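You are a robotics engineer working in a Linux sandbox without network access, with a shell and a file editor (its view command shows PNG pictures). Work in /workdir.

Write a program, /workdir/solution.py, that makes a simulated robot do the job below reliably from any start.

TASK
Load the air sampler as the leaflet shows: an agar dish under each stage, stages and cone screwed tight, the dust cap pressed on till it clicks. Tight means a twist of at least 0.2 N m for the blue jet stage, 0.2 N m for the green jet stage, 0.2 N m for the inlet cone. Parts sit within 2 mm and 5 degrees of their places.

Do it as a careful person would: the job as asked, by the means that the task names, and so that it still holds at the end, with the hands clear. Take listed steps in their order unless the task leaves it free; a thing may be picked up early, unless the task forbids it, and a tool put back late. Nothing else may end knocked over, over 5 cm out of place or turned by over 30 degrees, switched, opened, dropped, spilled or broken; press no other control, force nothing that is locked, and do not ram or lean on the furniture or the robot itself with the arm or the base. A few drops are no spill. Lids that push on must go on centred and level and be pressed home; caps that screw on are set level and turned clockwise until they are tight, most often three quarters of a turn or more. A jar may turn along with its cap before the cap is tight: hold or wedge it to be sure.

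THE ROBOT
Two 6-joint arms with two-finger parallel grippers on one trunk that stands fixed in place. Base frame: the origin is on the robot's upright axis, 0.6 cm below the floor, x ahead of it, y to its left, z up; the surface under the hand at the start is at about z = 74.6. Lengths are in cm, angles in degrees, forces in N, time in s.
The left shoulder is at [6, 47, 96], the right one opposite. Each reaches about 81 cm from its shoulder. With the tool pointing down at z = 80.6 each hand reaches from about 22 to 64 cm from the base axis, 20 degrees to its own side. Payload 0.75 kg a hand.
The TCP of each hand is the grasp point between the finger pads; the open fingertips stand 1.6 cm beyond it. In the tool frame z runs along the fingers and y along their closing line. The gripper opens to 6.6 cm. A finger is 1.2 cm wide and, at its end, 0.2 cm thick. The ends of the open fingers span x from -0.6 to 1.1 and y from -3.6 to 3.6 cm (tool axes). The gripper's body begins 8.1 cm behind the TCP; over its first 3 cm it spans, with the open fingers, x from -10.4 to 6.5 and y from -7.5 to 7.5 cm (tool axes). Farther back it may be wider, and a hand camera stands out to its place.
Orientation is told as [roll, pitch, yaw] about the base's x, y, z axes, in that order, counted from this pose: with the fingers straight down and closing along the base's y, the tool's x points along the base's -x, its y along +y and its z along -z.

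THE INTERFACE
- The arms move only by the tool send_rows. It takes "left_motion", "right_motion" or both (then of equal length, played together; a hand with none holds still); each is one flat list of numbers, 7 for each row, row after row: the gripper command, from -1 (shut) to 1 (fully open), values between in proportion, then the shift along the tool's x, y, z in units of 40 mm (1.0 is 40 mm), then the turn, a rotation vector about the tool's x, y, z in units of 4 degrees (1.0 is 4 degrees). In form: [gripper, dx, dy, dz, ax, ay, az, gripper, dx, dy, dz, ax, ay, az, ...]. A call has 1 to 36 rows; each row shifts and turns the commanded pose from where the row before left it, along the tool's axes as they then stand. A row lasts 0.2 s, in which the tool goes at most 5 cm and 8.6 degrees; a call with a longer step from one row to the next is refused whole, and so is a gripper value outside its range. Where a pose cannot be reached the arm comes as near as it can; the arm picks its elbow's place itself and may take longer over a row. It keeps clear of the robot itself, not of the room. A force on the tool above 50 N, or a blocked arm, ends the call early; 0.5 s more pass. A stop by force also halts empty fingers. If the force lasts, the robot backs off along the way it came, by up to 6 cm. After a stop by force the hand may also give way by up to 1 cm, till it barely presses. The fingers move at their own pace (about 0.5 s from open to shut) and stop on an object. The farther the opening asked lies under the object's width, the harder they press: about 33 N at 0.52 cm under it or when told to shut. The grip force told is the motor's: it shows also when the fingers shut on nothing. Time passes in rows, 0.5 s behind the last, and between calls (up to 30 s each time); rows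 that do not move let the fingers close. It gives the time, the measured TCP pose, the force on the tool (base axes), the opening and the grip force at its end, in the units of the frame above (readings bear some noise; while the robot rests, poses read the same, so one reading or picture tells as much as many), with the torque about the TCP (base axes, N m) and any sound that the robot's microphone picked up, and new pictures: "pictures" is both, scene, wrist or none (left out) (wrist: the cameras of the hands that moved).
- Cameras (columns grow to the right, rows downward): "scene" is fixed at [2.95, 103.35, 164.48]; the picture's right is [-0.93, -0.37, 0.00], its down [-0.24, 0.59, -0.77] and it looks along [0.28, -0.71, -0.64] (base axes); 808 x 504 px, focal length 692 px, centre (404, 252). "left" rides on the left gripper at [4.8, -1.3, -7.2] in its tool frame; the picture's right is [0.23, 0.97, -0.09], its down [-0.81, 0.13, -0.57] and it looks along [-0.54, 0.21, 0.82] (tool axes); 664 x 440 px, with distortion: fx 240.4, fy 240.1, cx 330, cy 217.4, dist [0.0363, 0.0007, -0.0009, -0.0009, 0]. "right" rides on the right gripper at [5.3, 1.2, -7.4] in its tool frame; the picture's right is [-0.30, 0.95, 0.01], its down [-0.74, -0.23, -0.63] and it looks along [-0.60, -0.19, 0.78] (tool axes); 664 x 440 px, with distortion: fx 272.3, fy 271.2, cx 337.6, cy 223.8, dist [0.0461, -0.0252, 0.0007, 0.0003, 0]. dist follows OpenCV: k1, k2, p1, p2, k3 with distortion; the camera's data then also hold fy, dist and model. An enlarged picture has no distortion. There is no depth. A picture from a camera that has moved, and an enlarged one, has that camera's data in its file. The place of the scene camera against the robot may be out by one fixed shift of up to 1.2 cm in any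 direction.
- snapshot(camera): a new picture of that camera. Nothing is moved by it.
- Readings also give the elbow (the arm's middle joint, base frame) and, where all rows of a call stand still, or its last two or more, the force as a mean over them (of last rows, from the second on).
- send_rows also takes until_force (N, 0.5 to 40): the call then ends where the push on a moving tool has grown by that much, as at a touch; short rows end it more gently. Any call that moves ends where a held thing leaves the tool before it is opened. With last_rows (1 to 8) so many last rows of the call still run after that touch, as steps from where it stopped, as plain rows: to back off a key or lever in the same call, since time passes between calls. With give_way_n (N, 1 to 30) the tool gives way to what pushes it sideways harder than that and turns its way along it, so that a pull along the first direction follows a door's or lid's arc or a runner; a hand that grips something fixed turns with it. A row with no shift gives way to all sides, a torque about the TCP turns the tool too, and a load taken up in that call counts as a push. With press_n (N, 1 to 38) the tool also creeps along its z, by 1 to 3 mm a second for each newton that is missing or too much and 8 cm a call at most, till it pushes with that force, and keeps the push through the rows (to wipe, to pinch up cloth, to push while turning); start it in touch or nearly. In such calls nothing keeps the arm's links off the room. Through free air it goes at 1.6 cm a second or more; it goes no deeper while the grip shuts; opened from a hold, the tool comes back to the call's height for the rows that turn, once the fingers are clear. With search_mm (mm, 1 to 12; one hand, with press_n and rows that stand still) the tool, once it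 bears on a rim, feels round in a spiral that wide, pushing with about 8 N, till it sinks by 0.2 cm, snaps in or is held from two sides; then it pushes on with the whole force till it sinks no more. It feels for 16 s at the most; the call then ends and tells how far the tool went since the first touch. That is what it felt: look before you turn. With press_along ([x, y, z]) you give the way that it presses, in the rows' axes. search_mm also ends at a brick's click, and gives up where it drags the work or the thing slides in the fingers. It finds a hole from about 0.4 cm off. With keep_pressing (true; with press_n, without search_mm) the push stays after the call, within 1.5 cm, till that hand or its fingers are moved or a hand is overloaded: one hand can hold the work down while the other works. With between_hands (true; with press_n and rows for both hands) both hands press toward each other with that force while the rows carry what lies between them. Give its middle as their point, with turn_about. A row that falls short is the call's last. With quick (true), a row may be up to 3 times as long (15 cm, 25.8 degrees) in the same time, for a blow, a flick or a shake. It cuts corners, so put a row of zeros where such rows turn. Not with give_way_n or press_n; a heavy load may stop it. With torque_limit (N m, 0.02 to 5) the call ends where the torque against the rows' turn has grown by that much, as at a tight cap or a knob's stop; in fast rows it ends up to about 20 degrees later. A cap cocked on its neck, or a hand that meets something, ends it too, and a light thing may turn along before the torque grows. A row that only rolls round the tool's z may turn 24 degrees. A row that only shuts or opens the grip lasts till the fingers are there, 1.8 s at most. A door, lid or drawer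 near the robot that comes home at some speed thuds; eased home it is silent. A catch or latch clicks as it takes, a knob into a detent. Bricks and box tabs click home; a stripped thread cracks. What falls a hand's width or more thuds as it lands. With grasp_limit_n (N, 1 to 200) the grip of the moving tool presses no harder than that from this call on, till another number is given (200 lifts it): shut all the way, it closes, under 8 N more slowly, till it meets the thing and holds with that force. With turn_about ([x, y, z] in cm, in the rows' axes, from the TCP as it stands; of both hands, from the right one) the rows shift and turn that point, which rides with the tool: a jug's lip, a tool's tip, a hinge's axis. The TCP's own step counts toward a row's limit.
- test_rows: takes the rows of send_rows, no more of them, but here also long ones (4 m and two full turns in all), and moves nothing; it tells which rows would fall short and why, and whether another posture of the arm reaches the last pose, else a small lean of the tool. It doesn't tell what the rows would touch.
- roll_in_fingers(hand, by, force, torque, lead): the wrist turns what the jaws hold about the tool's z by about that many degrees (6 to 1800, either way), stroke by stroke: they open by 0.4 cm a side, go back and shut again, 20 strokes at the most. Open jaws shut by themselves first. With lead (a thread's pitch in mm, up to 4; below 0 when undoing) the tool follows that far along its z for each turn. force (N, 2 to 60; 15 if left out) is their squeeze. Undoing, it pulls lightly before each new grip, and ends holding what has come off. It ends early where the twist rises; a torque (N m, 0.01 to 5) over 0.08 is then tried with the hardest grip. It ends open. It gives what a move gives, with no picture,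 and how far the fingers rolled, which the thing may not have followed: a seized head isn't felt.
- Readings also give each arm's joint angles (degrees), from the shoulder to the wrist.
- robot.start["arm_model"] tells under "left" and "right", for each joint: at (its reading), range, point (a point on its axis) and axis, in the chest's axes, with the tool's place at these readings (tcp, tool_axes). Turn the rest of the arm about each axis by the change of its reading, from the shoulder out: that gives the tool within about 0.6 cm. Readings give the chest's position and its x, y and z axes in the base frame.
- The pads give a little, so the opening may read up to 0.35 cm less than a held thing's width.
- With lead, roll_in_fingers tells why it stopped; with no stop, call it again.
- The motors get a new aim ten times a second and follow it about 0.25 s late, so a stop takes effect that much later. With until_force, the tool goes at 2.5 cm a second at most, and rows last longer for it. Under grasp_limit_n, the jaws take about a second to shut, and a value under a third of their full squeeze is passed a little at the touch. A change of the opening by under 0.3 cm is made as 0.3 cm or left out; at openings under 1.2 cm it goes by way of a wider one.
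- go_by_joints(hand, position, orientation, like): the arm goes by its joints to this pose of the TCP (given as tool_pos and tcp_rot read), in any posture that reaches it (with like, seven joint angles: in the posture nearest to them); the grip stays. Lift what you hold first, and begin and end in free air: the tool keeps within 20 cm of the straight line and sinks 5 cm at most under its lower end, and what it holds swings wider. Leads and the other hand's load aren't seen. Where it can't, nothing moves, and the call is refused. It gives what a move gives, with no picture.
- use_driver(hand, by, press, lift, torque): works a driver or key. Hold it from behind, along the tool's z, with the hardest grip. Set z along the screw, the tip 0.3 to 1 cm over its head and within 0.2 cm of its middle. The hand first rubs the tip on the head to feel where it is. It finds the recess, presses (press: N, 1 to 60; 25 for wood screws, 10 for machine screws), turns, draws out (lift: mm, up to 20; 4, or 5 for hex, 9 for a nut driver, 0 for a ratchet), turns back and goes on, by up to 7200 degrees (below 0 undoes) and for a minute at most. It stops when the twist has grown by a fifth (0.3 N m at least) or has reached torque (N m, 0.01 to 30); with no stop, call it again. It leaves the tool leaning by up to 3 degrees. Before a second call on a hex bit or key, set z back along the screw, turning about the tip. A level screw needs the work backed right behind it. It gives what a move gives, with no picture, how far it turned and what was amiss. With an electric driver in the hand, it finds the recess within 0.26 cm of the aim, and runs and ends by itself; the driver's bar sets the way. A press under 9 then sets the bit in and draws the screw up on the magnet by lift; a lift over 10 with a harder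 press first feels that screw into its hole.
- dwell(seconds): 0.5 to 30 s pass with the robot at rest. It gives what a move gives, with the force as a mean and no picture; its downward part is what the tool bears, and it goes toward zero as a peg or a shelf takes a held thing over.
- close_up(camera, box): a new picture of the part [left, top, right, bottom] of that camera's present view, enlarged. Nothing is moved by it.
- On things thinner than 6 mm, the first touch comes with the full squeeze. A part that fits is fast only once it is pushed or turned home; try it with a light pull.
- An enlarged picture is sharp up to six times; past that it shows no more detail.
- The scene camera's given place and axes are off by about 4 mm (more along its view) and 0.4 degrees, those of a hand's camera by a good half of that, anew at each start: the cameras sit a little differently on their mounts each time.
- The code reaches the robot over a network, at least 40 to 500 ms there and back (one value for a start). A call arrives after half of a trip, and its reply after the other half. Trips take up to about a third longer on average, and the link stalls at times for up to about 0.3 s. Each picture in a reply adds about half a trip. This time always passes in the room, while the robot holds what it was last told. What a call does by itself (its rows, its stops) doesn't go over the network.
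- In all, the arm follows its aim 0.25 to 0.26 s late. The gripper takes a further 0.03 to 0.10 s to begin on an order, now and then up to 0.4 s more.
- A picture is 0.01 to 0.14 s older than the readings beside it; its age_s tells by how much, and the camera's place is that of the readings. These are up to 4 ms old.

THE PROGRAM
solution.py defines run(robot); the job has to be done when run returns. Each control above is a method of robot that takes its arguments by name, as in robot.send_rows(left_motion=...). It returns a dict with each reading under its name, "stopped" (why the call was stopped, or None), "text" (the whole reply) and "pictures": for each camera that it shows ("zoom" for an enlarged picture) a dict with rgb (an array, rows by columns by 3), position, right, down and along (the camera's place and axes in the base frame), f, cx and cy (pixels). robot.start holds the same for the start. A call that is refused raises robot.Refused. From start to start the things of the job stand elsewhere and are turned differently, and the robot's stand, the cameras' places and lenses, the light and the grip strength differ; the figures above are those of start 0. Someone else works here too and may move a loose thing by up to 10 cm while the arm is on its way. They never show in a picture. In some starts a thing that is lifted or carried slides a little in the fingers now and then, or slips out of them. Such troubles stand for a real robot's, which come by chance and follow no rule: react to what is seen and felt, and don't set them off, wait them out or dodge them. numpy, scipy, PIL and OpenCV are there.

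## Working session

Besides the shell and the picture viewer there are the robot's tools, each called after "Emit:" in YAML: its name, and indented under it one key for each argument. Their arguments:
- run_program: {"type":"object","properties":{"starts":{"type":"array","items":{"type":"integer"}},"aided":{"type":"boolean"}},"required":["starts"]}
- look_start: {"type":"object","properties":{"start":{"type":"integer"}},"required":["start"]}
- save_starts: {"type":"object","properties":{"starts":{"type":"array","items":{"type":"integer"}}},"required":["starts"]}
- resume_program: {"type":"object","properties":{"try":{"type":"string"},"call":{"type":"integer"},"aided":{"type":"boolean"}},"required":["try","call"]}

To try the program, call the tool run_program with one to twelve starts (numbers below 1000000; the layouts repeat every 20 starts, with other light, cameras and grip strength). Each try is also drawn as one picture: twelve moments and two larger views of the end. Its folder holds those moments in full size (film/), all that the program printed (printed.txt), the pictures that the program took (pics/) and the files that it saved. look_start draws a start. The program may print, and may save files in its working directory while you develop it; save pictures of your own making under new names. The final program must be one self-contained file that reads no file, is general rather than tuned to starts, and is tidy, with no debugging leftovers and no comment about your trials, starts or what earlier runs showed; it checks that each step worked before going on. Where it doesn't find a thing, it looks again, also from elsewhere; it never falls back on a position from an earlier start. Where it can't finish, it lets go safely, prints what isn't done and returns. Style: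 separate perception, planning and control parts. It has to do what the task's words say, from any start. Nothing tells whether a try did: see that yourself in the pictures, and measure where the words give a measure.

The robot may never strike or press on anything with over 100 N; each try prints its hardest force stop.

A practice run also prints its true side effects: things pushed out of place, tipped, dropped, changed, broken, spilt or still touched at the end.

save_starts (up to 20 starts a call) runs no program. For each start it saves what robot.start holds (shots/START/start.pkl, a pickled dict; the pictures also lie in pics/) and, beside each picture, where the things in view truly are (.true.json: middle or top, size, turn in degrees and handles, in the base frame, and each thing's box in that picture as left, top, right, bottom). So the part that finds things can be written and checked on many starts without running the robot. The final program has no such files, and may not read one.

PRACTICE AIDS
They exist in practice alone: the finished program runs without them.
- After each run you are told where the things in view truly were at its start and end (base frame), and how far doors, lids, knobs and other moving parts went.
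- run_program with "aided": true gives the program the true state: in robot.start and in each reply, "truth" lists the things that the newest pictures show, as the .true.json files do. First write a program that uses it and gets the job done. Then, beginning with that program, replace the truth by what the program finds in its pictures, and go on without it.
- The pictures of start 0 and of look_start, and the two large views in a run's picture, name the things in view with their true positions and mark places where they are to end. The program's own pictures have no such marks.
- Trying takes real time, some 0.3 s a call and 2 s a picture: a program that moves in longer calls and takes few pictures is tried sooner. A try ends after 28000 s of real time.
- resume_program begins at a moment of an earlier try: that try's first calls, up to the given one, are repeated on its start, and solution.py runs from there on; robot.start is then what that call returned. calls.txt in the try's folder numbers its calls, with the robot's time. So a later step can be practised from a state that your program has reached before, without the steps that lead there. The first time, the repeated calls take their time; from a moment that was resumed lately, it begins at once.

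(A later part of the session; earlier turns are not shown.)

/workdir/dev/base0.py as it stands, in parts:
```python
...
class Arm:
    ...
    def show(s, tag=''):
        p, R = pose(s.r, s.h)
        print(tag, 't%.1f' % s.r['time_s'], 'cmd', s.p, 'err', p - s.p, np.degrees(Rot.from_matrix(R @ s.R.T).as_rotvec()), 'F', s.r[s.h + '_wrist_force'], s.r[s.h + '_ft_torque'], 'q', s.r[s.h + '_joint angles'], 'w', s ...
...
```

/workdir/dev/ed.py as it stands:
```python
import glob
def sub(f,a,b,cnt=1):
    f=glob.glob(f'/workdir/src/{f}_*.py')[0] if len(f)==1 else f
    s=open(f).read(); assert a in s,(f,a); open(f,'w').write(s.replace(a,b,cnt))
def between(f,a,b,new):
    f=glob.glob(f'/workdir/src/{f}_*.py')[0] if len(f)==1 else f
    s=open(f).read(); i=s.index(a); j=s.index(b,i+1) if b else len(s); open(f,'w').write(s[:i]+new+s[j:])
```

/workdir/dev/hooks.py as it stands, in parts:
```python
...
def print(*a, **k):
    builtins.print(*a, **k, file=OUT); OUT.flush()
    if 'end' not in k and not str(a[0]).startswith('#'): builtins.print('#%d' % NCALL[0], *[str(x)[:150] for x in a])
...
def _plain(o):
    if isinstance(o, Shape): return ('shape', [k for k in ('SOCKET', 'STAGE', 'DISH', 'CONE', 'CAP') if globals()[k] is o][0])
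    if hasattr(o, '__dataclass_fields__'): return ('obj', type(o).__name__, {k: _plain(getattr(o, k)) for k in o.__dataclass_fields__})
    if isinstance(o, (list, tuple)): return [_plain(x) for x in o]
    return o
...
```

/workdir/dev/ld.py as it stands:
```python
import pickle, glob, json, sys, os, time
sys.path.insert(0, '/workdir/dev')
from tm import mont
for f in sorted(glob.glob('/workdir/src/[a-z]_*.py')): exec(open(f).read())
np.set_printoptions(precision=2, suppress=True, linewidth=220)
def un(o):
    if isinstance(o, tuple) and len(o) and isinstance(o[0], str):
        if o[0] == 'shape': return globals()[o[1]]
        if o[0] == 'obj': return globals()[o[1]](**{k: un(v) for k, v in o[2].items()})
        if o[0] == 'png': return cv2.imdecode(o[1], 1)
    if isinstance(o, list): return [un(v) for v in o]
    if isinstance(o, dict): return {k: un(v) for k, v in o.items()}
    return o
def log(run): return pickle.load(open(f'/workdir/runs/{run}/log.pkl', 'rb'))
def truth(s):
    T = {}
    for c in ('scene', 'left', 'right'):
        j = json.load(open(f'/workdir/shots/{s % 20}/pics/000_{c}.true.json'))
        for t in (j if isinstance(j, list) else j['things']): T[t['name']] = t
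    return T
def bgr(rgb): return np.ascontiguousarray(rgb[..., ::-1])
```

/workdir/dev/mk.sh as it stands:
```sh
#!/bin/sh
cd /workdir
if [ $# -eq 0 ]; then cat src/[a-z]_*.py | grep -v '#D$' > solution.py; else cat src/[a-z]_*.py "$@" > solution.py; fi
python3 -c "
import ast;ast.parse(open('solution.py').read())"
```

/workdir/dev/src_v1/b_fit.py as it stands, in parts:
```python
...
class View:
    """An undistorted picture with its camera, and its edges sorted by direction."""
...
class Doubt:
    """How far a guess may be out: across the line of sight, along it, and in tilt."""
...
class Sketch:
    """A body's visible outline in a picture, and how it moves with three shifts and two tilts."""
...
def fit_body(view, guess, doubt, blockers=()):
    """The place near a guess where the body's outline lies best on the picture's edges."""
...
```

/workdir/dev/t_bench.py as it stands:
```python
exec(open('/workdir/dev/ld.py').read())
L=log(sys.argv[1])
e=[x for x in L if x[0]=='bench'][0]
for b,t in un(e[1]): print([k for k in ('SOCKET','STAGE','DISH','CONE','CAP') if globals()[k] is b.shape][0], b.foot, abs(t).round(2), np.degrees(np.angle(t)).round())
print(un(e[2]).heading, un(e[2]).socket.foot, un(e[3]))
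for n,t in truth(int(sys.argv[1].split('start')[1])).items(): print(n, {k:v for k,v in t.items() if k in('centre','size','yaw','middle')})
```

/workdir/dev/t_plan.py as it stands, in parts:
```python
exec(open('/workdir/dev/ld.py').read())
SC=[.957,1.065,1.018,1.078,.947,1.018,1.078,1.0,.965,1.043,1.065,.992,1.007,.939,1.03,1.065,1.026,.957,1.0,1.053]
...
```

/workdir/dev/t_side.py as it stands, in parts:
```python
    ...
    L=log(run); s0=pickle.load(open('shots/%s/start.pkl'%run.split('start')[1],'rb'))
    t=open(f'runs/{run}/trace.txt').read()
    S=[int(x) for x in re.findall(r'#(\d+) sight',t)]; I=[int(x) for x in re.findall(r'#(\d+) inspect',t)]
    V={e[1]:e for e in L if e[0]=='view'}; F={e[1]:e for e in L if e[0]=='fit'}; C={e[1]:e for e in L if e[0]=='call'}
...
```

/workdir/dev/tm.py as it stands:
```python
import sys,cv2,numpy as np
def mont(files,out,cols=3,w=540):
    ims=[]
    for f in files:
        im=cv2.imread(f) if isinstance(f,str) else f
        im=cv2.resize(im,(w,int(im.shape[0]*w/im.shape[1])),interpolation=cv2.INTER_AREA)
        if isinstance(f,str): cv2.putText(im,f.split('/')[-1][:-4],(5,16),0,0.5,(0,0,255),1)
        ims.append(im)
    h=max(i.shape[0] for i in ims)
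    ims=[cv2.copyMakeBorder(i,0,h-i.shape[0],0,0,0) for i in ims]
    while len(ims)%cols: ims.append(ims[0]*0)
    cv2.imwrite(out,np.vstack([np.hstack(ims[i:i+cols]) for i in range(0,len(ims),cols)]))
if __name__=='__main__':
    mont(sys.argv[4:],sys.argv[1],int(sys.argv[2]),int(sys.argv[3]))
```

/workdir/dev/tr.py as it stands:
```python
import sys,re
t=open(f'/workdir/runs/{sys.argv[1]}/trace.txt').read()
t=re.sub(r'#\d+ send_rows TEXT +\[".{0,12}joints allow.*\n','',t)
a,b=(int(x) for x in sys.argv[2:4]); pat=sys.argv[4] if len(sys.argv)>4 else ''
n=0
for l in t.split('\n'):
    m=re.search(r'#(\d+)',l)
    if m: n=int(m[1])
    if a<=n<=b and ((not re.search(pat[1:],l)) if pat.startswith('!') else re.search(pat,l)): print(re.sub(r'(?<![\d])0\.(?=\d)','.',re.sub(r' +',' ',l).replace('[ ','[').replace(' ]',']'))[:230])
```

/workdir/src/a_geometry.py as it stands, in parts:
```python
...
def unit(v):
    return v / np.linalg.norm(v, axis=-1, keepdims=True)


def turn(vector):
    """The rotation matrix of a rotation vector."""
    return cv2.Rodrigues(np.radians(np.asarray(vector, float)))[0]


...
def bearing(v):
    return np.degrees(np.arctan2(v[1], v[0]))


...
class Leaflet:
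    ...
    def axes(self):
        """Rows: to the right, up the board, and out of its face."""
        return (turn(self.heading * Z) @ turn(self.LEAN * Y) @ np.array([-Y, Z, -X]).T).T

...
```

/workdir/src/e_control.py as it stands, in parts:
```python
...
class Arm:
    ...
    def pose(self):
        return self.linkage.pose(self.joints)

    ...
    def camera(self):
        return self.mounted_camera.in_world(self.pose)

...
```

Emit:
run_program:
  starts: [100,101,103,116]
  aided: true

```text
start 100: the program ran to its end; ended at 183 s after 93 calls; force stops 0; side effects: air plate yellow is still touched; picture: runs/015_start100/film.png
truly, at the start (base frame, cm): yellow agar dish middle [45.1, -4.4, 75.2], turned -152.0 degrees; red agar dish middle [47.0, 45.0, 75.2], turned -59.0 degrees; brown agar dish middle [55.8, 25.9, 75.2], turned -14.0 degrees; blue jet stage middle [36.3, 7.2, 76.3], turned 36.0 degrees; green jet stage middle [38.9, -11.7, 76.3], turned 171.0 degrees; inlet cone middle [54.6, 5.2, 77.2], turned -38.0 degrees; orange dust cap middle [38.2, 36.3, 75.3], turned -20.0 degrees; leaflet middle [72.5, 12.8, 87.0], turned -96.0 degrees
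truly, at the end (base frame, cm): yellow agar dish middle [47.4, 28.3, 84.1], turned -114.0 degrees; red agar dish middle [47.0, 45.0, 75.2], turned -59.0 degrees; brown agar dish middle [55.8, 25.9, 75.2], turned -14.0 degrees; blue jet stage middle [36.3, 7.2, 76.3], turned 36.0 degrees; green jet stage middle [38.9, -11.7, 76.3], turned 171.0 degrees; inlet cone middle [52.8, -4.4, 77.2], turned -39.0 degrees; orange dust cap middle [38.2, 36.3, 75.3], turned -20.0 degrees; leaflet middle [72.5, 12.8, 87.0], turned -96.0 degrees; crusted electrode middle [43.9, -76.6, 75.3], turned -84.0 degrees
#93 CRASH                         ~~~~~~~~~~~~~~~~~~~~~~~~~~~~~~~~~~~~~~~~~~~~~~~~~~~~~~~~~~~~~~~~~~~~~~~~~~~~^^^
IndexError: list index out of range

start 101: the program ran to its end; ended at 113 s after 50 calls; force stops 0; side effects: air plate red is still touched; picture: runs/015_start101/film.png
truly, at the start (base frame, cm): red agar dish middle [58.2, 27.9, 74.8], turned -137.0 degrees; yellow agar dish middle [46.1, -13.1, 74.8], turned 108.0 degrees; brown agar dish middle [35.7, 6.9, 74.8], turned -141.0 degrees; blue jet stage middle [36.4, -14.0, 76.0], turned -86.0 degrees; green jet stage middle [42.3, -27.6, 76.0], turned -106.0 degrees; inlet cone middle [56.9, -11.6, 77.0], turned 122.0 degrees; orange dust cap middle [37.8, 26.0, 74.9], turned -114.0 degrees
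truly, at the end (base frame, cm): red agar dish middle [52.9, 9.6, 84.6], turned -126.0 degrees; yellow agar dish middle [46.1, -13.1, 74.8], turned 108.0 degrees; brown agar dish middle [35.7, 6.9, 74.8], turned -141.0 degrees; blue jet stage middle [36.4, -14.0, 76.0], turned -86.0 degrees; green jet stage middle [42.3, -27.6, 76.0], turned -106.0 degrees; inlet cone middle [56.9, -11.6, 77.0], turned 122.0 degrees; orange dust cap middle [37.8, 26.0, 74.9], turned -114.0 degrees; leaflet middle [80.3, 1.2, 86.7], turned -93.0 degrees
#50 CRASH                         ~~~~~~~~~~~~~~~~~~~~~~~~~~~~~~~~~~~~~~~~~~~~~~~~~~~~~~~~~~~~~~~~~~~~~~~~~~~~^^^
IndexError: list index out of range

start 103: the program ran to its end; ended at 145 s after 62 calls; force stops 0; side effects: air plate brown is still touched; picture: runs/015_start103/film.png
truly, at the start (base frame, cm): brown agar dish middle [40.5, 14.9, 74.4], turned 84.0 degrees; yellow agar dish middle [48.5, 33.5, 74.4], turned -33.0 degrees; red agar dish middle [61.9, -14.9, 74.4], turned 29.0 degrees; blue jet stage middle [61.4, 5.2, 75.6], turned 69.0 degrees; green jet stage middle [42.6, -28.1, 75.6], turned -114.0 degrees; inlet cone middle [54.8, -24.8, 76.6], turned 58.0 degrees; orange dust cap middle [32.6, 0.1, 74.6], turned 121.0 degrees
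truly, at the end (base frame, cm): brown agar dish middle [50.8, 4.2, 85.2], turned 140.0 degrees; yellow agar dish middle [48.5, 33.5, 74.4], turned -33.0 degrees; red agar dish middle [61.9, -14.9, 74.4], turned 29.0 degrees; blue jet stage middle [61.4, 5.2, 75.6], turned 69.0 degrees; green jet stage middle [42.6, -28.1, 75.6], turned -114.0 degrees; inlet cone middle [54.8, -24.8, 76.6], turned 58.0 degrees; orange dust cap middle [32.6, 0.1, 74.6], turned 121.0 degrees; leaflet middle [78.5, -11.2, 87.6], turned -95.0 degrees
#40 brown agar dish: the part is not under the hand
#62 CRASH                         ~~~~~~~~~~~~~~~~~~~~~~~~~~~~~~~~~~~~~~~~~~~~~~~~~~~~~~~~~~~~~~~~~~~~~~~~~~~~^^^
IndexError: list index out of range

start 116: the program ran to its end; ended at 138 s after 68 calls; force stops 0; side effects: air plate red is still touched; picture: runs/015_start116/film.png
truly, at the start (base frame, cm): red agar dish middle [33.5, 20.8, 74.7], turned 22.0 degrees; yellow agar dish middle [56.4, 24.7, 74.7], turned 120.0 degrees; brown agar dish middle [67.7, 32.7, 74.7], turned -95.0 degrees; blue jet stage middle [61.4, -24.1, 75.9], turned -151.0 degrees; green jet stage middle [52.6, -11.2, 75.9], turned 8.0 degrees; inlet cone middle [39.3, -1.3, 76.8], turned 12.0 degrees; orange dust cap middle [54.4, 14.4, 74.9], turned 171.0 degrees
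truly, at the end (base frame, cm): red agar dish middle [53.5, 11.8, 84.8], turned 139.0 degrees; yellow agar dish middle [56.4, 24.7, 74.7], turned 120.0 degrees; brown agar dish middle [67.7, 32.7, 74.7], turned -95.0 degrees; blue jet stage middle [61.4, -24.1, 75.9], turned -151.0 degrees; green jet stage middle [52.6, -11.2, 75.9], turned 8.0 degrees; inlet cone middle [39.3, -1.3, 76.8], turned 12.0 degrees; orange dust cap middle [54.4, 14.4, 74.9], turned 171.0 degrees; leaflet middle [79.2, 4.3, 86.5], turned -99.0 degrees
#68 CRASH                         ~~~~~~~~~~~~~~~~~~~~~~~~~~~~~~~~~~~~~~~~~~~~~~~~~~~~~~~~~~~~~~~~~~~~~~~~~~~~^^^
IndexError: list index out of range
```

```bash
cd /workdir && python3 - <<'E'
exec(open('/workdir/dev/ed.py').read())
sub('dev/hooks.py',"    if isinstance(o, Shape): return","    if isinstance(o, Shape) and isinstance(o.rings, tuple): return")
E
python3 dev/tr.py 015_start103 0 62 | cut -c1-140 | head -32; for s in 100 101 116; do python3 dev/tr.py 015_start$s 0 100 'gauge|order|RELAY|MOUNT|calib|down'; done
cat > dev/show.py <<'E'
exec(open('/workdir/dev/ld.py').read())
ims=[]
for spec in sys.argv[1:]:
    run,ns=spec.split(':'); L=log(run)
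    for n in map(int,ns.split(',')):
        v=[e for e in L if e[0]=='view' and e[1]==n][0]; im=bgr(un(v[2])); cam=un(v[3])
        F=[e for e in L if e[0]=='fit' and e[1]==n]
        if F:
            f=max(F,key=lambda e:un(e[5]).quality); m=un(f[5])
            for p in Sketch(cam,m.body,un(f[4]),0.3).pixels: cv2.circle(im,tuple(int(x) for x in np.clip(p+.5,-999,9999)),1,(255,0,255),-1)
            cv2.putText(im,' '.join('%.2f'%un(e[5]).quality for e in F),(5,50),0,0.8,(0,0,255),2)
        cv2.putText(im,str(n),(5,24),0,0.8,(0,0,255),2); ims.append(im)
mont(ims,'/workdir/view/show.png',min(len(ims),3) if len(ims)!=4 else 2,520 if len(ims)<5 else 440)
E
python3 dev/show.py 015_start103:38,40
```

```text
#10 look SOCKET .78 [-.5 .59 -.23] [.1 -.2] 
#12 look SOCKET .90 [.56 -.5 .01] [.1 .3] 
#12 gauge 106.50 73.60
#32 order ['br', 'bl', 'ye', 'gr', 're', 'in', 'du'] sampler [47.29 -2.32 79.99] -8 leaflet [69.49 -11.19 73.56] things 7
#32 brown agar dish [40.68 15.32 73.98] 4.18 .43
#32 blue jet stage [61.24 5.18 73.8] -142.62 .95
#32 yellow agar dish [48.75 34.16 74.02] 33.99 1.18
#32 green jet stage [42.52 -28.09 73.88] 153.46 .63
#32 red agar dish [61.71 -14.91 73.83] -10.72 .98
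#32 inlet cone [54.73 -24.81 73.81] -96.43 .04
#32 dust cap [32.56 .05 73.88] 20.03 1.55
#36 MOUNT brown agar dish left 24 27.36 2.45
#38 look DISH .93 [.15 .17 -.14] [-.1 -.2] 
#40 look DISH .05 [1.31 -.42 -.03] [1.2 1.2] REJECTED
brown agar dish: the part is not under the hand
#45 MOUNT brown agar dish left 24 -98.79 2.37
#47 look DISH .89 [.24 .07 -.15] [-.5 .1] 
#49 look DISH .91 [-.01 0. -.05] [-.1 .2] 
#60 look DISH .95 [-.1 .03 -.01] [.1 .2] 
CRASH ~~~~~~~~~~~~~~~~~~~~~~~~~~~~~~~~~~~~~~~~~~~~~~~~~~~~~~~~~~~~~~~~~~~~~~~~~~~~^^^
IndexError: list index out of range

# Traceback (most recent call last):
 File "solution.py", line 1737, in run
 try: _run0(robot)
 ~~~~~^^^^^^^
 File "solution.py", line 1665, in run
 job.do()
 ~~~~~~^^
 File "solution.py", line 1607, in do
 self.persist(name, self.place, name)
 ~~~~~~~~~~~~^^^^^^^^^^^^^^^^^^^^^^^^
#28 gauge 95.53 74.38
#71 order ['ye', 'bl', 're', 'gr', 'br', 'in', 'du'] sampler [46.66 19.86 80.11] -1 leaflet [64.96 12.77 74.91] things 7
#78 MOUNT yellow agar dish left 24 -62.26 1.91
#12 gauge 106.59 73.79
#31 order ['re', 'bl', 'ye', 'gr', 'br', 'in', 'du'] sampler [50.82 2.26 80.19] 1 leaflet [72.21 4.43 73.93] things 7
#35 MOUNT red agar dish left 24 -49.86 2.01
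#12 gauge 101.66 74.04
#51 order ['re', 'bl', 'ye', 'gr', 'br', 'in', 'du'] sampler [49.54 3.71 80.14] -5 leaflet [76.28 4.4 73.37] things 7
#54 MOUNT red agar dish left 24 -155.48 2.31
```

View /workdir/view/show.png

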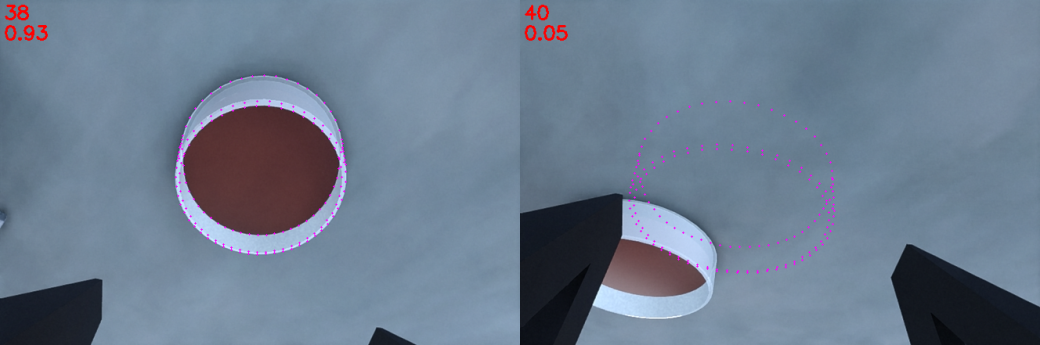

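```bash
cd /workdir && dev/mk.sh dev/hooks.py
```

```text
(no output)
```

Emit:
run_program:
  starts: [100,101,103,116,113,108]
  aided: true

```text
start 100: the program ran to its end; ended at 450 s after 219 calls; force stops 0; side effects: none; picture: runs/016_start100/film.png
truly, at the start (base frame, cm): yellow agar dish middle [45.1, -4.4, 75.2], turned -152.0 degrees; red agar dish middle [47.0, 45.0, 75.2], turned -59.0 degrees; brown agar dish middle [55.8, 25.9, 75.2], turned -14.0 degrees; blue jet stage middle [36.3, 7.2, 76.3], turned 36.0 degrees; green jet stage middle [38.9, -11.7, 76.3], turned 171.0 degrees; inlet cone middle [54.6, 5.2, 77.2], turned -38.0 degrees; orange dust cap middle [38.2, 36.3, 75.3], turned -20.0 degrees; leaflet middle [72.5, 12.8, 87.0], turned -96.0 degrees
truly, at the end (base frame, cm): red agar dish middle [47.0, 45.0, 75.2], turned -59.0 degrees; brown agar dish middle [55.8, 25.9, 75.2], turned -14.0 degrees; blue jet stage middle [46.3, 20.4, 82.8], turned 87.0 degrees; green jet stage middle [38.9, -11.7, 76.3], turned 171.0 degrees; inlet cone middle [54.6, 5.2, 77.2], turned -38.0 degrees; orange dust cap middle [38.2, 36.3, 75.3], turned -20.0 degrees; crusted electrode middle [43.9, -76.6, 75.3], turned -84.0 degrees
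#206 blue jet stage: no hand can turn it
#208 blue jet stage: no hand can turn it
#210 blue jet stage: no hand can turn it
#212 blue jet stage: no hand can turn it
#214 blue jet stage: no hand can turn it
#216 blue jet stage: no hand can turn it
#216 Stopped: trouble with the blue jet stage.
#219 Not done: blue jet stage, red agar dish, green jet stage, brown agar dish, inlet cone, dust cap.

start 101: the program ran to its end; ended at 243 s after 115 calls; force stops 0; side effects: none; picture: runs/016_start101/film.png
truly, at the start (base frame, cm): red agar dish middle [58.2, 27.9, 74.8], turned -137.0 degrees; yellow agar dish middle [46.1, -13.1, 74.8], turned 108.0 degrees; brown agar dish middle [35.7, 6.9, 74.8], turned -141.0 degrees; blue jet stage middle [36.4, -14.0, 76.0], turned -86.0 degrees; green jet stage middle [42.3, -27.6, 76.0], turned -106.0 degrees; inlet cone middle [56.9, -11.6, 77.0], turned 122.0 degrees; orange dust cap middle [37.8, 26.0, 74.9], turned -114.0 degrees
truly, at the end (base frame, cm): yellow agar dish middle [46.1, -13.1, 74.8], turned 108.0 degrees; blue jet stage middle [49.3, 2.8, 83.3], turned -69.0 degrees; green jet stage middle [42.3, -27.6, 76.0], turned -106.0 degrees; inlet cone middle [56.9, -11.6, 77.0], turned 122.0 degrees; orange dust cap middle [37.8, 26.0, 74.9], turned -114.0 degrees
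#102 blue jet stage: no hand can turn it
#104 blue jet stage: no hand can turn it
#106 blue jet stage: no hand can turn it
#108 blue jet stage: no hand can turn it
#110 blue jet stage: no hand can turn it
#112 blue jet stage: no hand can turn it
#112 Stopped: trouble with the blue jet stage.
#115 Not done: blue jet stage, yellow agar dish, green jet stage, brown agar dish, inlet cone, dust cap.

start 103: the program ran to its end; ended at 225 s after 104 calls; force stops 0; side effects: none; picture: runs/016_start103/film.png
truly, at the start (base frame, cm): brown agar dish middle [40.5, 14.9, 74.4], turned 84.0 degrees; yellow agar dish middle [48.5, 33.5, 74.4], turned -33.0 degrees; red agar dish middle [61.9, -14.9, 74.4], turned 29.0 degrees; blue jet stage middle [61.4, 5.2, 75.6], turned 69.0 degrees; green jet stage middle [42.6, -28.1, 75.6], turned -114.0 degrees; inlet cone middle [54.8, -24.8, 76.6], turned 58.0 degrees; orange dust cap middle [32.6, 0.1, 74.6], turned 121.0 degrees
truly, at the end (base frame, cm): yellow agar dish middle [48.5, 33.5, 74.4], turned -33.0 degrees; red agar dish middle [61.9, -14.9, 74.4], turned 29.0 degrees; blue jet stage middle [47.3, -2.1, 83.0], turned 48.0 degrees; green jet stage middle [42.6, -28.1, 75.6], turned -114.0 degrees; inlet cone middle [54.8, -24.8, 76.6], turned 58.0 degrees; orange dust cap middle [32.6, 0.1, 74.6], turned 121.0 degrees
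#91 blue jet stage: no hand can turn it
#93 blue jet stage: no hand can turn it
#95 blue jet stage: no hand can turn it
#97 blue jet stage: no hand can turn it
#99 blue jet stage: no hand can turn it
#101 blue jet stage: no hand can turn it
#101 Stopped: trouble with the blue jet stage.
#104 Not done: blue jet stage, yellow agar dish, green jet stage, red agar dish, inlet cone, dust cap.

start 116: the program ran to its end; ended at 248 s after 130 calls; force stops 0; side effects: none; picture: runs/016_start116/film.png
truly, at the start (base frame, cm): red agar dish middle [33.5, 20.8, 74.7], turned 22.0 degrees; yellow agar dish middle [56.4, 24.7, 74.7], turned 120.0 degrees; brown agar dish middle [67.7, 32.7, 74.7], turned -95.0 degrees; blue jet stage middle [61.4, -24.1, 75.9], turned -151.0 degrees; green jet stage middle [52.6, -11.2, 75.9], turned 8.0 degrees; inlet cone middle [39.3, -1.3, 76.8], turned 12.0 degrees; orange dust cap middle [54.4, 14.4, 74.9], turned 171.0 degrees
truly, at the end (base frame, cm): red agar dish middle [48.4, 4.6, 82.0], turned 129.0 degrees; yellow agar dish middle [56.4, 24.7, 74.7], turned 120.0 degrees; brown agar dish middle [67.7, 32.7, 74.7], turned -95.0 degrees; blue jet stage middle [48.4, 4.7, 83.0], turned -97.0 degrees; green jet stage middle [52.6, -11.2, 75.9], turned 8.0 degrees; inlet cone middle [39.3, -1.3, 76.8], turned 12.0 degrees; orange dust cap middle [54.4, 14.4, 74.9], turned 171.0 degrees
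#117 blue jet stage: no hand can turn it
#119 blue jet stage: no hand can turn it
#121 blue jet stage: no hand can turn it
#123 blue jet stage: no hand can turn it
#125 blue jet stage: no hand can turn it
#127 blue jet stage: no hand can turn it
#127 Stopped: trouble with the blue jet stage.
#130 Not done: blue jet stage, yellow agar dish, green jet stage, brown agar dish, inlet cone, dust cap.

start 113: the program ran to its end; ended at 220 s after 92 calls; force stops 0; side effects: none; picture: runs/016_start113/film.png
truly, at the start (base frame, cm): brown agar dish middle [58.8, 1.8, 75.0], turned -70.0 degrees; yellow agar dish middle [36.2, -41.1, 75.0], turned 41.0 degrees; red agar dish middle [37.7, 3.2, 75.0], turned 113.0 degrees; blue jet stage middle [49.8, -26.0, 76.0], turned -80.0 degrees; green jet stage middle [61.1, -25.3, 76.0], turned 127.0 degrees; inlet cone middle [38.3, -21.3, 76.9], turned -153.0 degrees; orange dust cap middle [53.7, 23.5, 75.1], turned -153.0 degrees
truly, at the end (base frame, cm): brown agar dish middle [58.8, 1.8, 75.0], turned -70.0 degrees; yellow agar dish middle [36.2, -41.1, 75.0], turned 41.0 degrees; red agar dish middle [37.7, 3.2, 75.0], turned 113.0 degrees; blue jet stage middle [49.8, -26.0, 76.0], turned -80.0 degrees; green jet stage middle [61.1, -25.3, 76.0], turned 127.0 degrees; inlet cone middle [38.3, -21.3, 76.9], turned -153.0 degrees; orange dust cap middle [53.7, 23.5, 75.1], turned -153.0 degrees
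#64 brown agar dish: there is no room to take it
#69 brown agar dish: there is no room to take it
#74 brown agar dish: there is no room to take it
#79 brown agar dish: there is no room to take it
#84 brown agar dish: there is no room to take it
#89 brown agar dish: there is no room to take it
#89 Stopped: trouble with the brown agar dish.
#92 Not done: brown agar dish, blue jet stage, yellow agar dish, green jet stage, red agar dish, inlet cone, dust cap.

start 108: the program ran to its end; ended at 325 s after 158 calls; force stops 0; side effects: none; picture: runs/016_start108/film.png
truly, at the start (base frame, cm): brown agar dish middle [59.1, 22.1, 74.5], turned 16.0 degrees; yellow agar dish middle [61.2, 39.0, 74.5], turned -160.0 degrees; red agar dish middle [52.7, -2.8, 74.5], turned 133.0 degrees; blue jet stage middle [61.0, -22.7, 75.6], turned -121.0 degrees; green jet stage middle [36.5, -21.4, 75.6], turned -170.0 degrees; inlet cone middle [61.2, 9.9, 76.5], turned 86.0 degrees; orange dust cap middle [37.2, 4.0, 74.7], turned 70.0 degrees
truly, at the end (base frame, cm): brown agar dish middle [46.0, 9.8, 81.4], turned -7.0 degrees; yellow agar dish middle [61.2, 39.0, 74.5], turned -160.0 degrees; red agar dish middle [52.7, -2.8, 74.5], turned 133.0 degrees; blue jet stage middle [46.0, 9.8, 82.3], turned -115.0 degrees; green jet stage middle [36.5, -21.4, 75.6], turned -170.0 degrees; inlet cone middle [61.2, 9.9, 76.5], turned 86.0 degrees; orange dust cap middle [37.2, 4.0, 74.7], turned 70.0 degrees; crusted electrode middle [47.9, -87.2, 74.7], turned -82.0 degrees
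#40 brown agar dish: the part has moved
#113 RESEAT
#145 blue jet stage: no hand can turn it
#147 blue jet stage: no hand can turn it
#149 blue jet stage: no hand can turn it
#151 blue jet stage: no hand can turn it
#153 blue jet stage: no hand can turn it
#155 blue jet stage: no hand can turn it
#155 Stopped: trouble with the blue jet stage.
#158 Not done: blue jet stage, yellow agar dish, green jet stage, red agar dish, inlet cone, dust cap.
```

```bash
cd /workdir && python3 dev/tr.py 016_start108 88 145 | cut -c1-150 | head -32; for s in 100 101 103 116; do python3 dev/tr.py 016_start$s 0 300 'sight|inspect|RELAY|down'; done; python3 dev/t_bench.py 016_start113 | head -9; cp shots/13/pics/000_scene.png view/a.png
```

```text
#88 look STAGE .93 [-.02 -.02 .01] [0. .1] 
#97 look STAGE .90 [.03 .15 .02] [-0. -.1] 
#99 look Shape .71 [-.62 1.24 .35] [.6 -.1] 
#101 look Shape .76 [.26 -.04 -.35] [-1. -.5] 
#101 sight [-1.08 1.5 .2] 98.35
#103 look STAGE .91 [-0. -0. -.01] [0. .1] 
#106 above foot-ref [.01 -.03 .19] tilt [.11 -.04] F [3. 3. 2.] T [-.28 .18 -.03] w 5.32 16.1
#108 lower foot-ref [.14 .03 .53] tilt [-.44 -.31] F [3. 3. 5.] T [-.36 .04 -.05] w 5.32 16.1
#112 look STAGE .90 [.38 -.02 .14] [.6 -.6] 
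#112 inspect [.36 0. .14] [.61 -.58]
#113 TRUTH [([46.0, 9.8, 82.3], [80.6, 84.0], -119.0, 0)]
RESEAT
#115 look STAGE .93 [-0. -.01 .01] [-.1 -0.] 
#127 look STAGE .92 [.12 .14 -0.] [-.5 -.5] 
#129 look Shape .70 [.17 .2 -.29] [.8 -.6] 
#131 look Shape .77 [-.09 -.27 0.] [-.1 -.3] 
#131 sight [.74 -.5 -.25] 97.31
#133 look STAGE .91 [-0. -.01 0.] [0. .1] 
#138 above foot-ref [-.03 .01 .29] tilt [-.03 -.02] F [4. 8. -3.] T [-.3 .14 -.03] w 5.32 14.7
#140 lower foot-ref [.13 .02 .32] tilt [-.15 -.06] F [-10. -15. 3.] T [.07 -.05 -.02] w 5.32 14.4
#144 look STAGE .89 [.11 -.02 .32] [-0. .3] 
#144 inspect [.11 -.03 .32] [-.03 .27]
#145 TRUTH [([46.0, 9.8, 82.3], [80.6, 84.0], -115.0, 0)]
blue jet stage: no hand can turn it
blue jet stage: no hand can turn it
blue jet stage: no hand can turn it
blue jet stage: no hand can turn it
blue jet stage: no hand can turn it
blue jet stage: no hand can turn it
Stopped: trouble with the blue jet stage.
Not done: blue jet stage, yellow agar dish, green jet stage, red agar dish, inlet cone, dust cap.

#164 sight [.03 .09 -.05] 95.16
#174 inspect [.02 -0. -.01] [-.06 -.47]
#192 sight [-.2 -.17 -0.] 95.28
#205 inspect [.05 -.05 .24] [-.01 -.07]
#54 sight [-.8 .78 -.04] 106.12
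#64 inspect [.09 .01 0.] [-.07 -.47]
#90 sight [-.63 -.42 .06] 106.95
#101 inspect [.17 .01 .16] [.48 .25]
#51 sight [.28 .45 .02] 107.10
#62 inspect [-.01 .02 .01] [.35 -.05]
#81 sight [-.18 -.18 .06] 107.94
#90 inspect [.08 0. .25] [.23 .37]
#68 sight [-2.23 .11 -.01] 102.79
#79 inspect [.1 -.07 -.01] [-.09 .14]
#105 sight [1.98 .02 .01] 102.44
#116 inspect [.06 .08 .26] [.19 .16]
CAP [52.65 22.98 74.77] 0.93 27.0
STAGE [ 50.42 -27.7   74.6 ] 0.96 -148.0
STAGE [ 62.22 -26.68  74.61] 0.78 148.0
DISH [57.71  0.49 74.72] 0.38 13.0
DISH [39.74  2.11 74.86] 1.33 -3.0
CONE [ 39.87 -22.47  74.59] 0.04 -92.0
DISH [ 37.03 -42.1   74.62] 0.94 41.0
-8 [51.89 -8.85 80.  ] Leaflet(foot=array([76.47, -7.07, 74.  ]), heading=np.float64(9.48309862994047), scale=np.float64(1.0907451908350472))
brown agar dish {'centre': [58.8, 1.8, 75.0], 'size': [4.7, 4.7, 1.2], 'yaw': -70.0}
```

View /workdir/view/a.png

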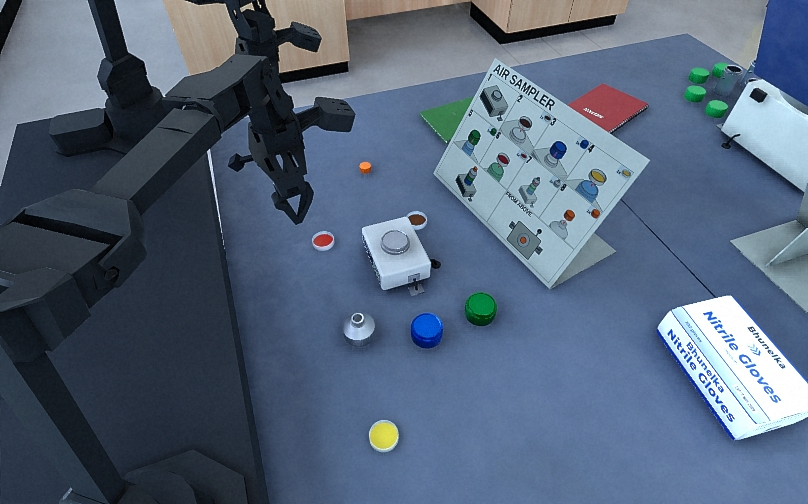

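```bash
cd /workdir && cat > dev/t_dir.py <<'E'
exec(open('/workdir/dev/ld.py').read())
import re
for run in sys.argv[1:]:
    L=log(run); t=open(f'runs/{run}/trace.txt').read()
    V={e[1]:e for e in L if e[0]=='view'}; F={e[1]:e for e in L if e[0]=='fit'}
    for n,i in zip(re.findall(r'#(\d+) sight',t),re.findall(r'#(\d+) inspect',t)):
        n,i=int(n),int(i); comp=un(F[n][2]); seat=un(F[i][2]); got=un(F[i][5]).body
        base=replace(comp,axis=Z,foot=seat.foot-(comp.shape.height-seat.shape.sink)*seat.scale*Z)
        m=n+2; v=View(un(V[m][2]),un(V[m][3])); load=un(F[m][5]).body; fing=un(V[m][4])
        R=turn(bearing(base.foot-v.camera.eye)*Z); R=np.array([np.cross(fing.pose.axes[:,1],Z),fing.pose.axes[:,1],Z]).T
        mt=fit_body(v,base,Doubt(.5,.4,1),(fing,load))
        v=View(un(V[i][2]),un(V[i][3])); m2=fit_body(v,base,Doubt(.5,.4,1),(un(V[i][4]),got))
        print(run[-3:],n,'direct q%.2f'%mt.quality,(mt.body.top-base.top)@R,'inspect',(got.foot-seat.foot)@R,'base then q%.2f'%m2.quality,(m2.body.top-base.top)@R)
E
python3 dev/t_dir.py 016_start100 016_start101 016_start103 016_start116 016_start108; python3 dev/show.py 016_start108:99,101,103
```

```text
100 164 direct q0.79 [-0.01 -0.03  0.02] inspect [ 0.02  0.01 -0.01] base then q0.90 [ 0.01 -0.05 -0.04]
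100 192 direct q0.68 [0.03 0.04 0.06] inspect [ 0.06 -0.01  0.24] base then q0.44 [ 0.05 -0.02 -0.01]
101 54 direct q0.89 [ 0.01 -0.03 -0.01] inspect [0.06 0.07 0.  ] base then q0.87 [ 0.01 -0.03 -0.03]
101 90 direct q0.74 [ 0.1   0.12 -0.05] inspect [0.11 0.13 0.16] base then q0.42 [ 0.12  0.14 -0.17]
103 51 direct q0.87 [ 0.02 -0.03 -0.04] inspect [-0.02  0.    0.01] base then q0.93 [ 0.02 -0.03 -0.04]
103 81 direct q0.76 [ 0.    0.04 -0.07] inspect [0.05 0.06 0.25] base then q0.47 [ 0.04  0.06 -0.08]
116 68 direct q0.92 [ 0.02  0.   -0.01] inspect [ 0.12  0.03 -0.01] base then q0.92 [ 0.03  0.02 -0.07]
116 105 direct q0.78 [0.09 0.03 0.  ] inspect [0.1  0.01 0.26] base then q0.51 [ 0.09  0.01 -0.06]
108 67 direct q0.85 [ 0.03  0.06 -0.01] inspect [ 0.04  0.11 -0.02] base then q0.92 [ 0.02  0.05 -0.05]
108 101 direct q0.68 [ 0.19 -0.27 -0.19] inspect [ 0.21 -0.3   0.14] base then q0.52 [ 0.2  -0.31 -0.23]
108 131 direct q0.73 [ 0.02 -0.11 -0.03] inspect [ 0.04 -0.11  0.32] base then q0.48 [ 0.01 -0.1  -0.01]
```

View /workdir/view/show.png

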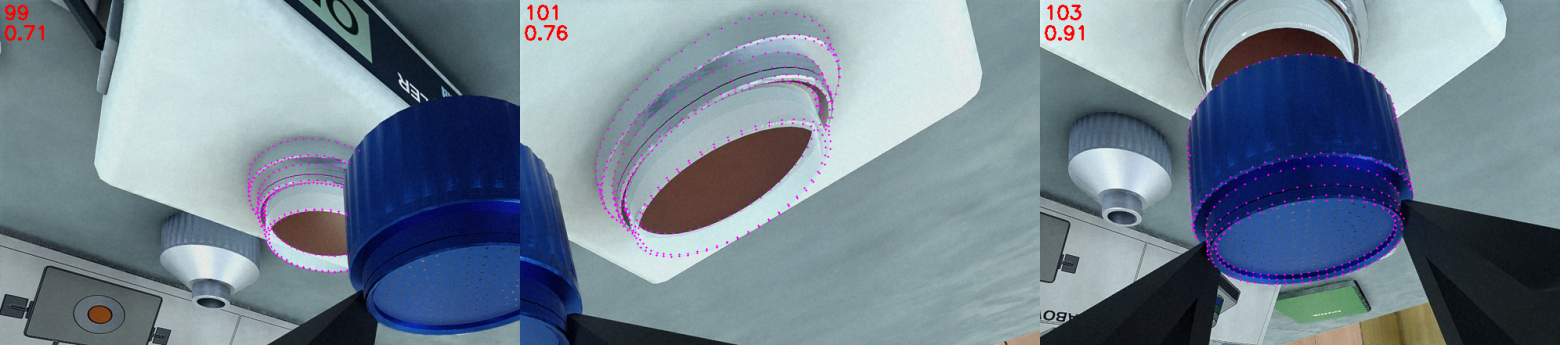

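```bash
cd /workdir && cat > dev/t_dir2.py <<'E'
exec(open('/workdir/dev/ld.py').read())
import re
rng=np.random.default_rng(1)
for run in sys.argv[1:]:
    L=log(run); t=open(f'runs/{run}/trace.txt').read()
    V={e[1]:e for e in L if e[0]=='view'}; F={e[1]:e for e in L if e[0]=='fit'}
    for n,i in zip(re.findall(r'#(\d+) sight',t),re.findall(r'#(\d+) inspect',t)):
        n,i=int(n),int(i); comp=un(F[n][2]); seat=un(F[i][2]); got=un(F[i][5]).body
        base=replace(comp,axis=Z,foot=seat.foot-(comp.shape.height-seat.shape.sink)*seat.scale*Z)
        m=n+2; v=View(un(V[m][2]),un(V[m][3])); load=un(F[m][5]).body; fing=un(V[m][4]); out=[]
        for k in range(3):
            g=replace(base,foot=base.foot+rng.normal(size=3)*[.8,.8,.3],axis=unit(Z+np.r_[rng.normal(size=2)*.025,0]))
            mt=fit_body(v,g,Doubt(2.4,2,5),(fing,load)); out.append('q%.2f %s %s'%(mt.quality,mt.body.top-base.top,np.degrees(mt.body.axis[:2]).round(1)))
        print(run[-3:],n,*out)
E
python3 dev/t_dir2.py 016_start100 016_start101 016_start103 016_start116 016_start108 | sed 's/ 0\./ ./g;s/-0\./-./g;s/  */ /g'
```

```text
100 164 q0.79 [-.03 -.02 .03] [-.4 -.3] q0.79 [ . -.03 -.06] [ .4 -.8] q0.79 [-.03 -.02 .02] [-.4 -.3]
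100 192 q0.68 [0.04 .01 .09] [-.5 -.4] q0.67 [0.03 .02 .12] [-.6 -.4] q0.66 [ .09 . -.07] [-.2 -.8]
101 54 q0.27 [ 2.41 -1.4 1.07] [ 4.5 -3. ] q0.90 [-.02 -.03 . ] [-.5 -.1] q0.89 [-.02 -.03 -. ] [-.5 -.2]
101 90 q0.72 [ .17 . -.1 ] [ .6 -.5] q0.58 [ 1.36 -.53 -1.11] [-2.8 5. ] q0.75 [ .16 .01 -.08] [ .3 -.4]
103 51 q0.88 [-.01 -.04 -.05] [ .4 -.2] q0.88 [-.01 -.04 -.05] [ .4 -.2] q0.87 [-.01 -.04 -.06] [ .5 -.2]
103 81 q0.80 [ .03 .02 -.04] [-.5 1.6] q0.78 [ .03 .02 -.02] [-.7 1.5] q0.50 [ .92 -.66 -.62] [ 4.4 -.1]
116 68 q0.91 [ .01 -.01 -. ] [-.1 .3] q0.91 [ .01 -.01 -. ] [-.2 .4] q0.91 [ .01 -.01 -. ] [-.1 .3]
116 105 q0.75 [ .04 .09 -.02] [0.5 .1] q0.77 [ .04 .09 -.02] [0.4 .2] q0.78 [ .05 .09 -.03] [0.4 .4]
108 67 q0.84 [ .06 .02 -.01] [-.1 -.2] q0.84 [ .07 .01 -.06] [ .2 -.7] q0.84 [ .06 .02 -.02] [-. -.3]
108 101 q0.70 [ .38 .05 -.28] [2.4 .4] q0.69 [ .39 .05 -.21] [ 1.1 -.2] q0.69 [ .39 .05 -.21] [ 1.1 -.2]
108 131 q0.73 [ .1 -.04 -.05] [0.4 .9] q0.73 [ .1 -.04 -.04] [0.2 1. ] q0.73 [ .11 -.04 -.07] [0.5 1.2]
```

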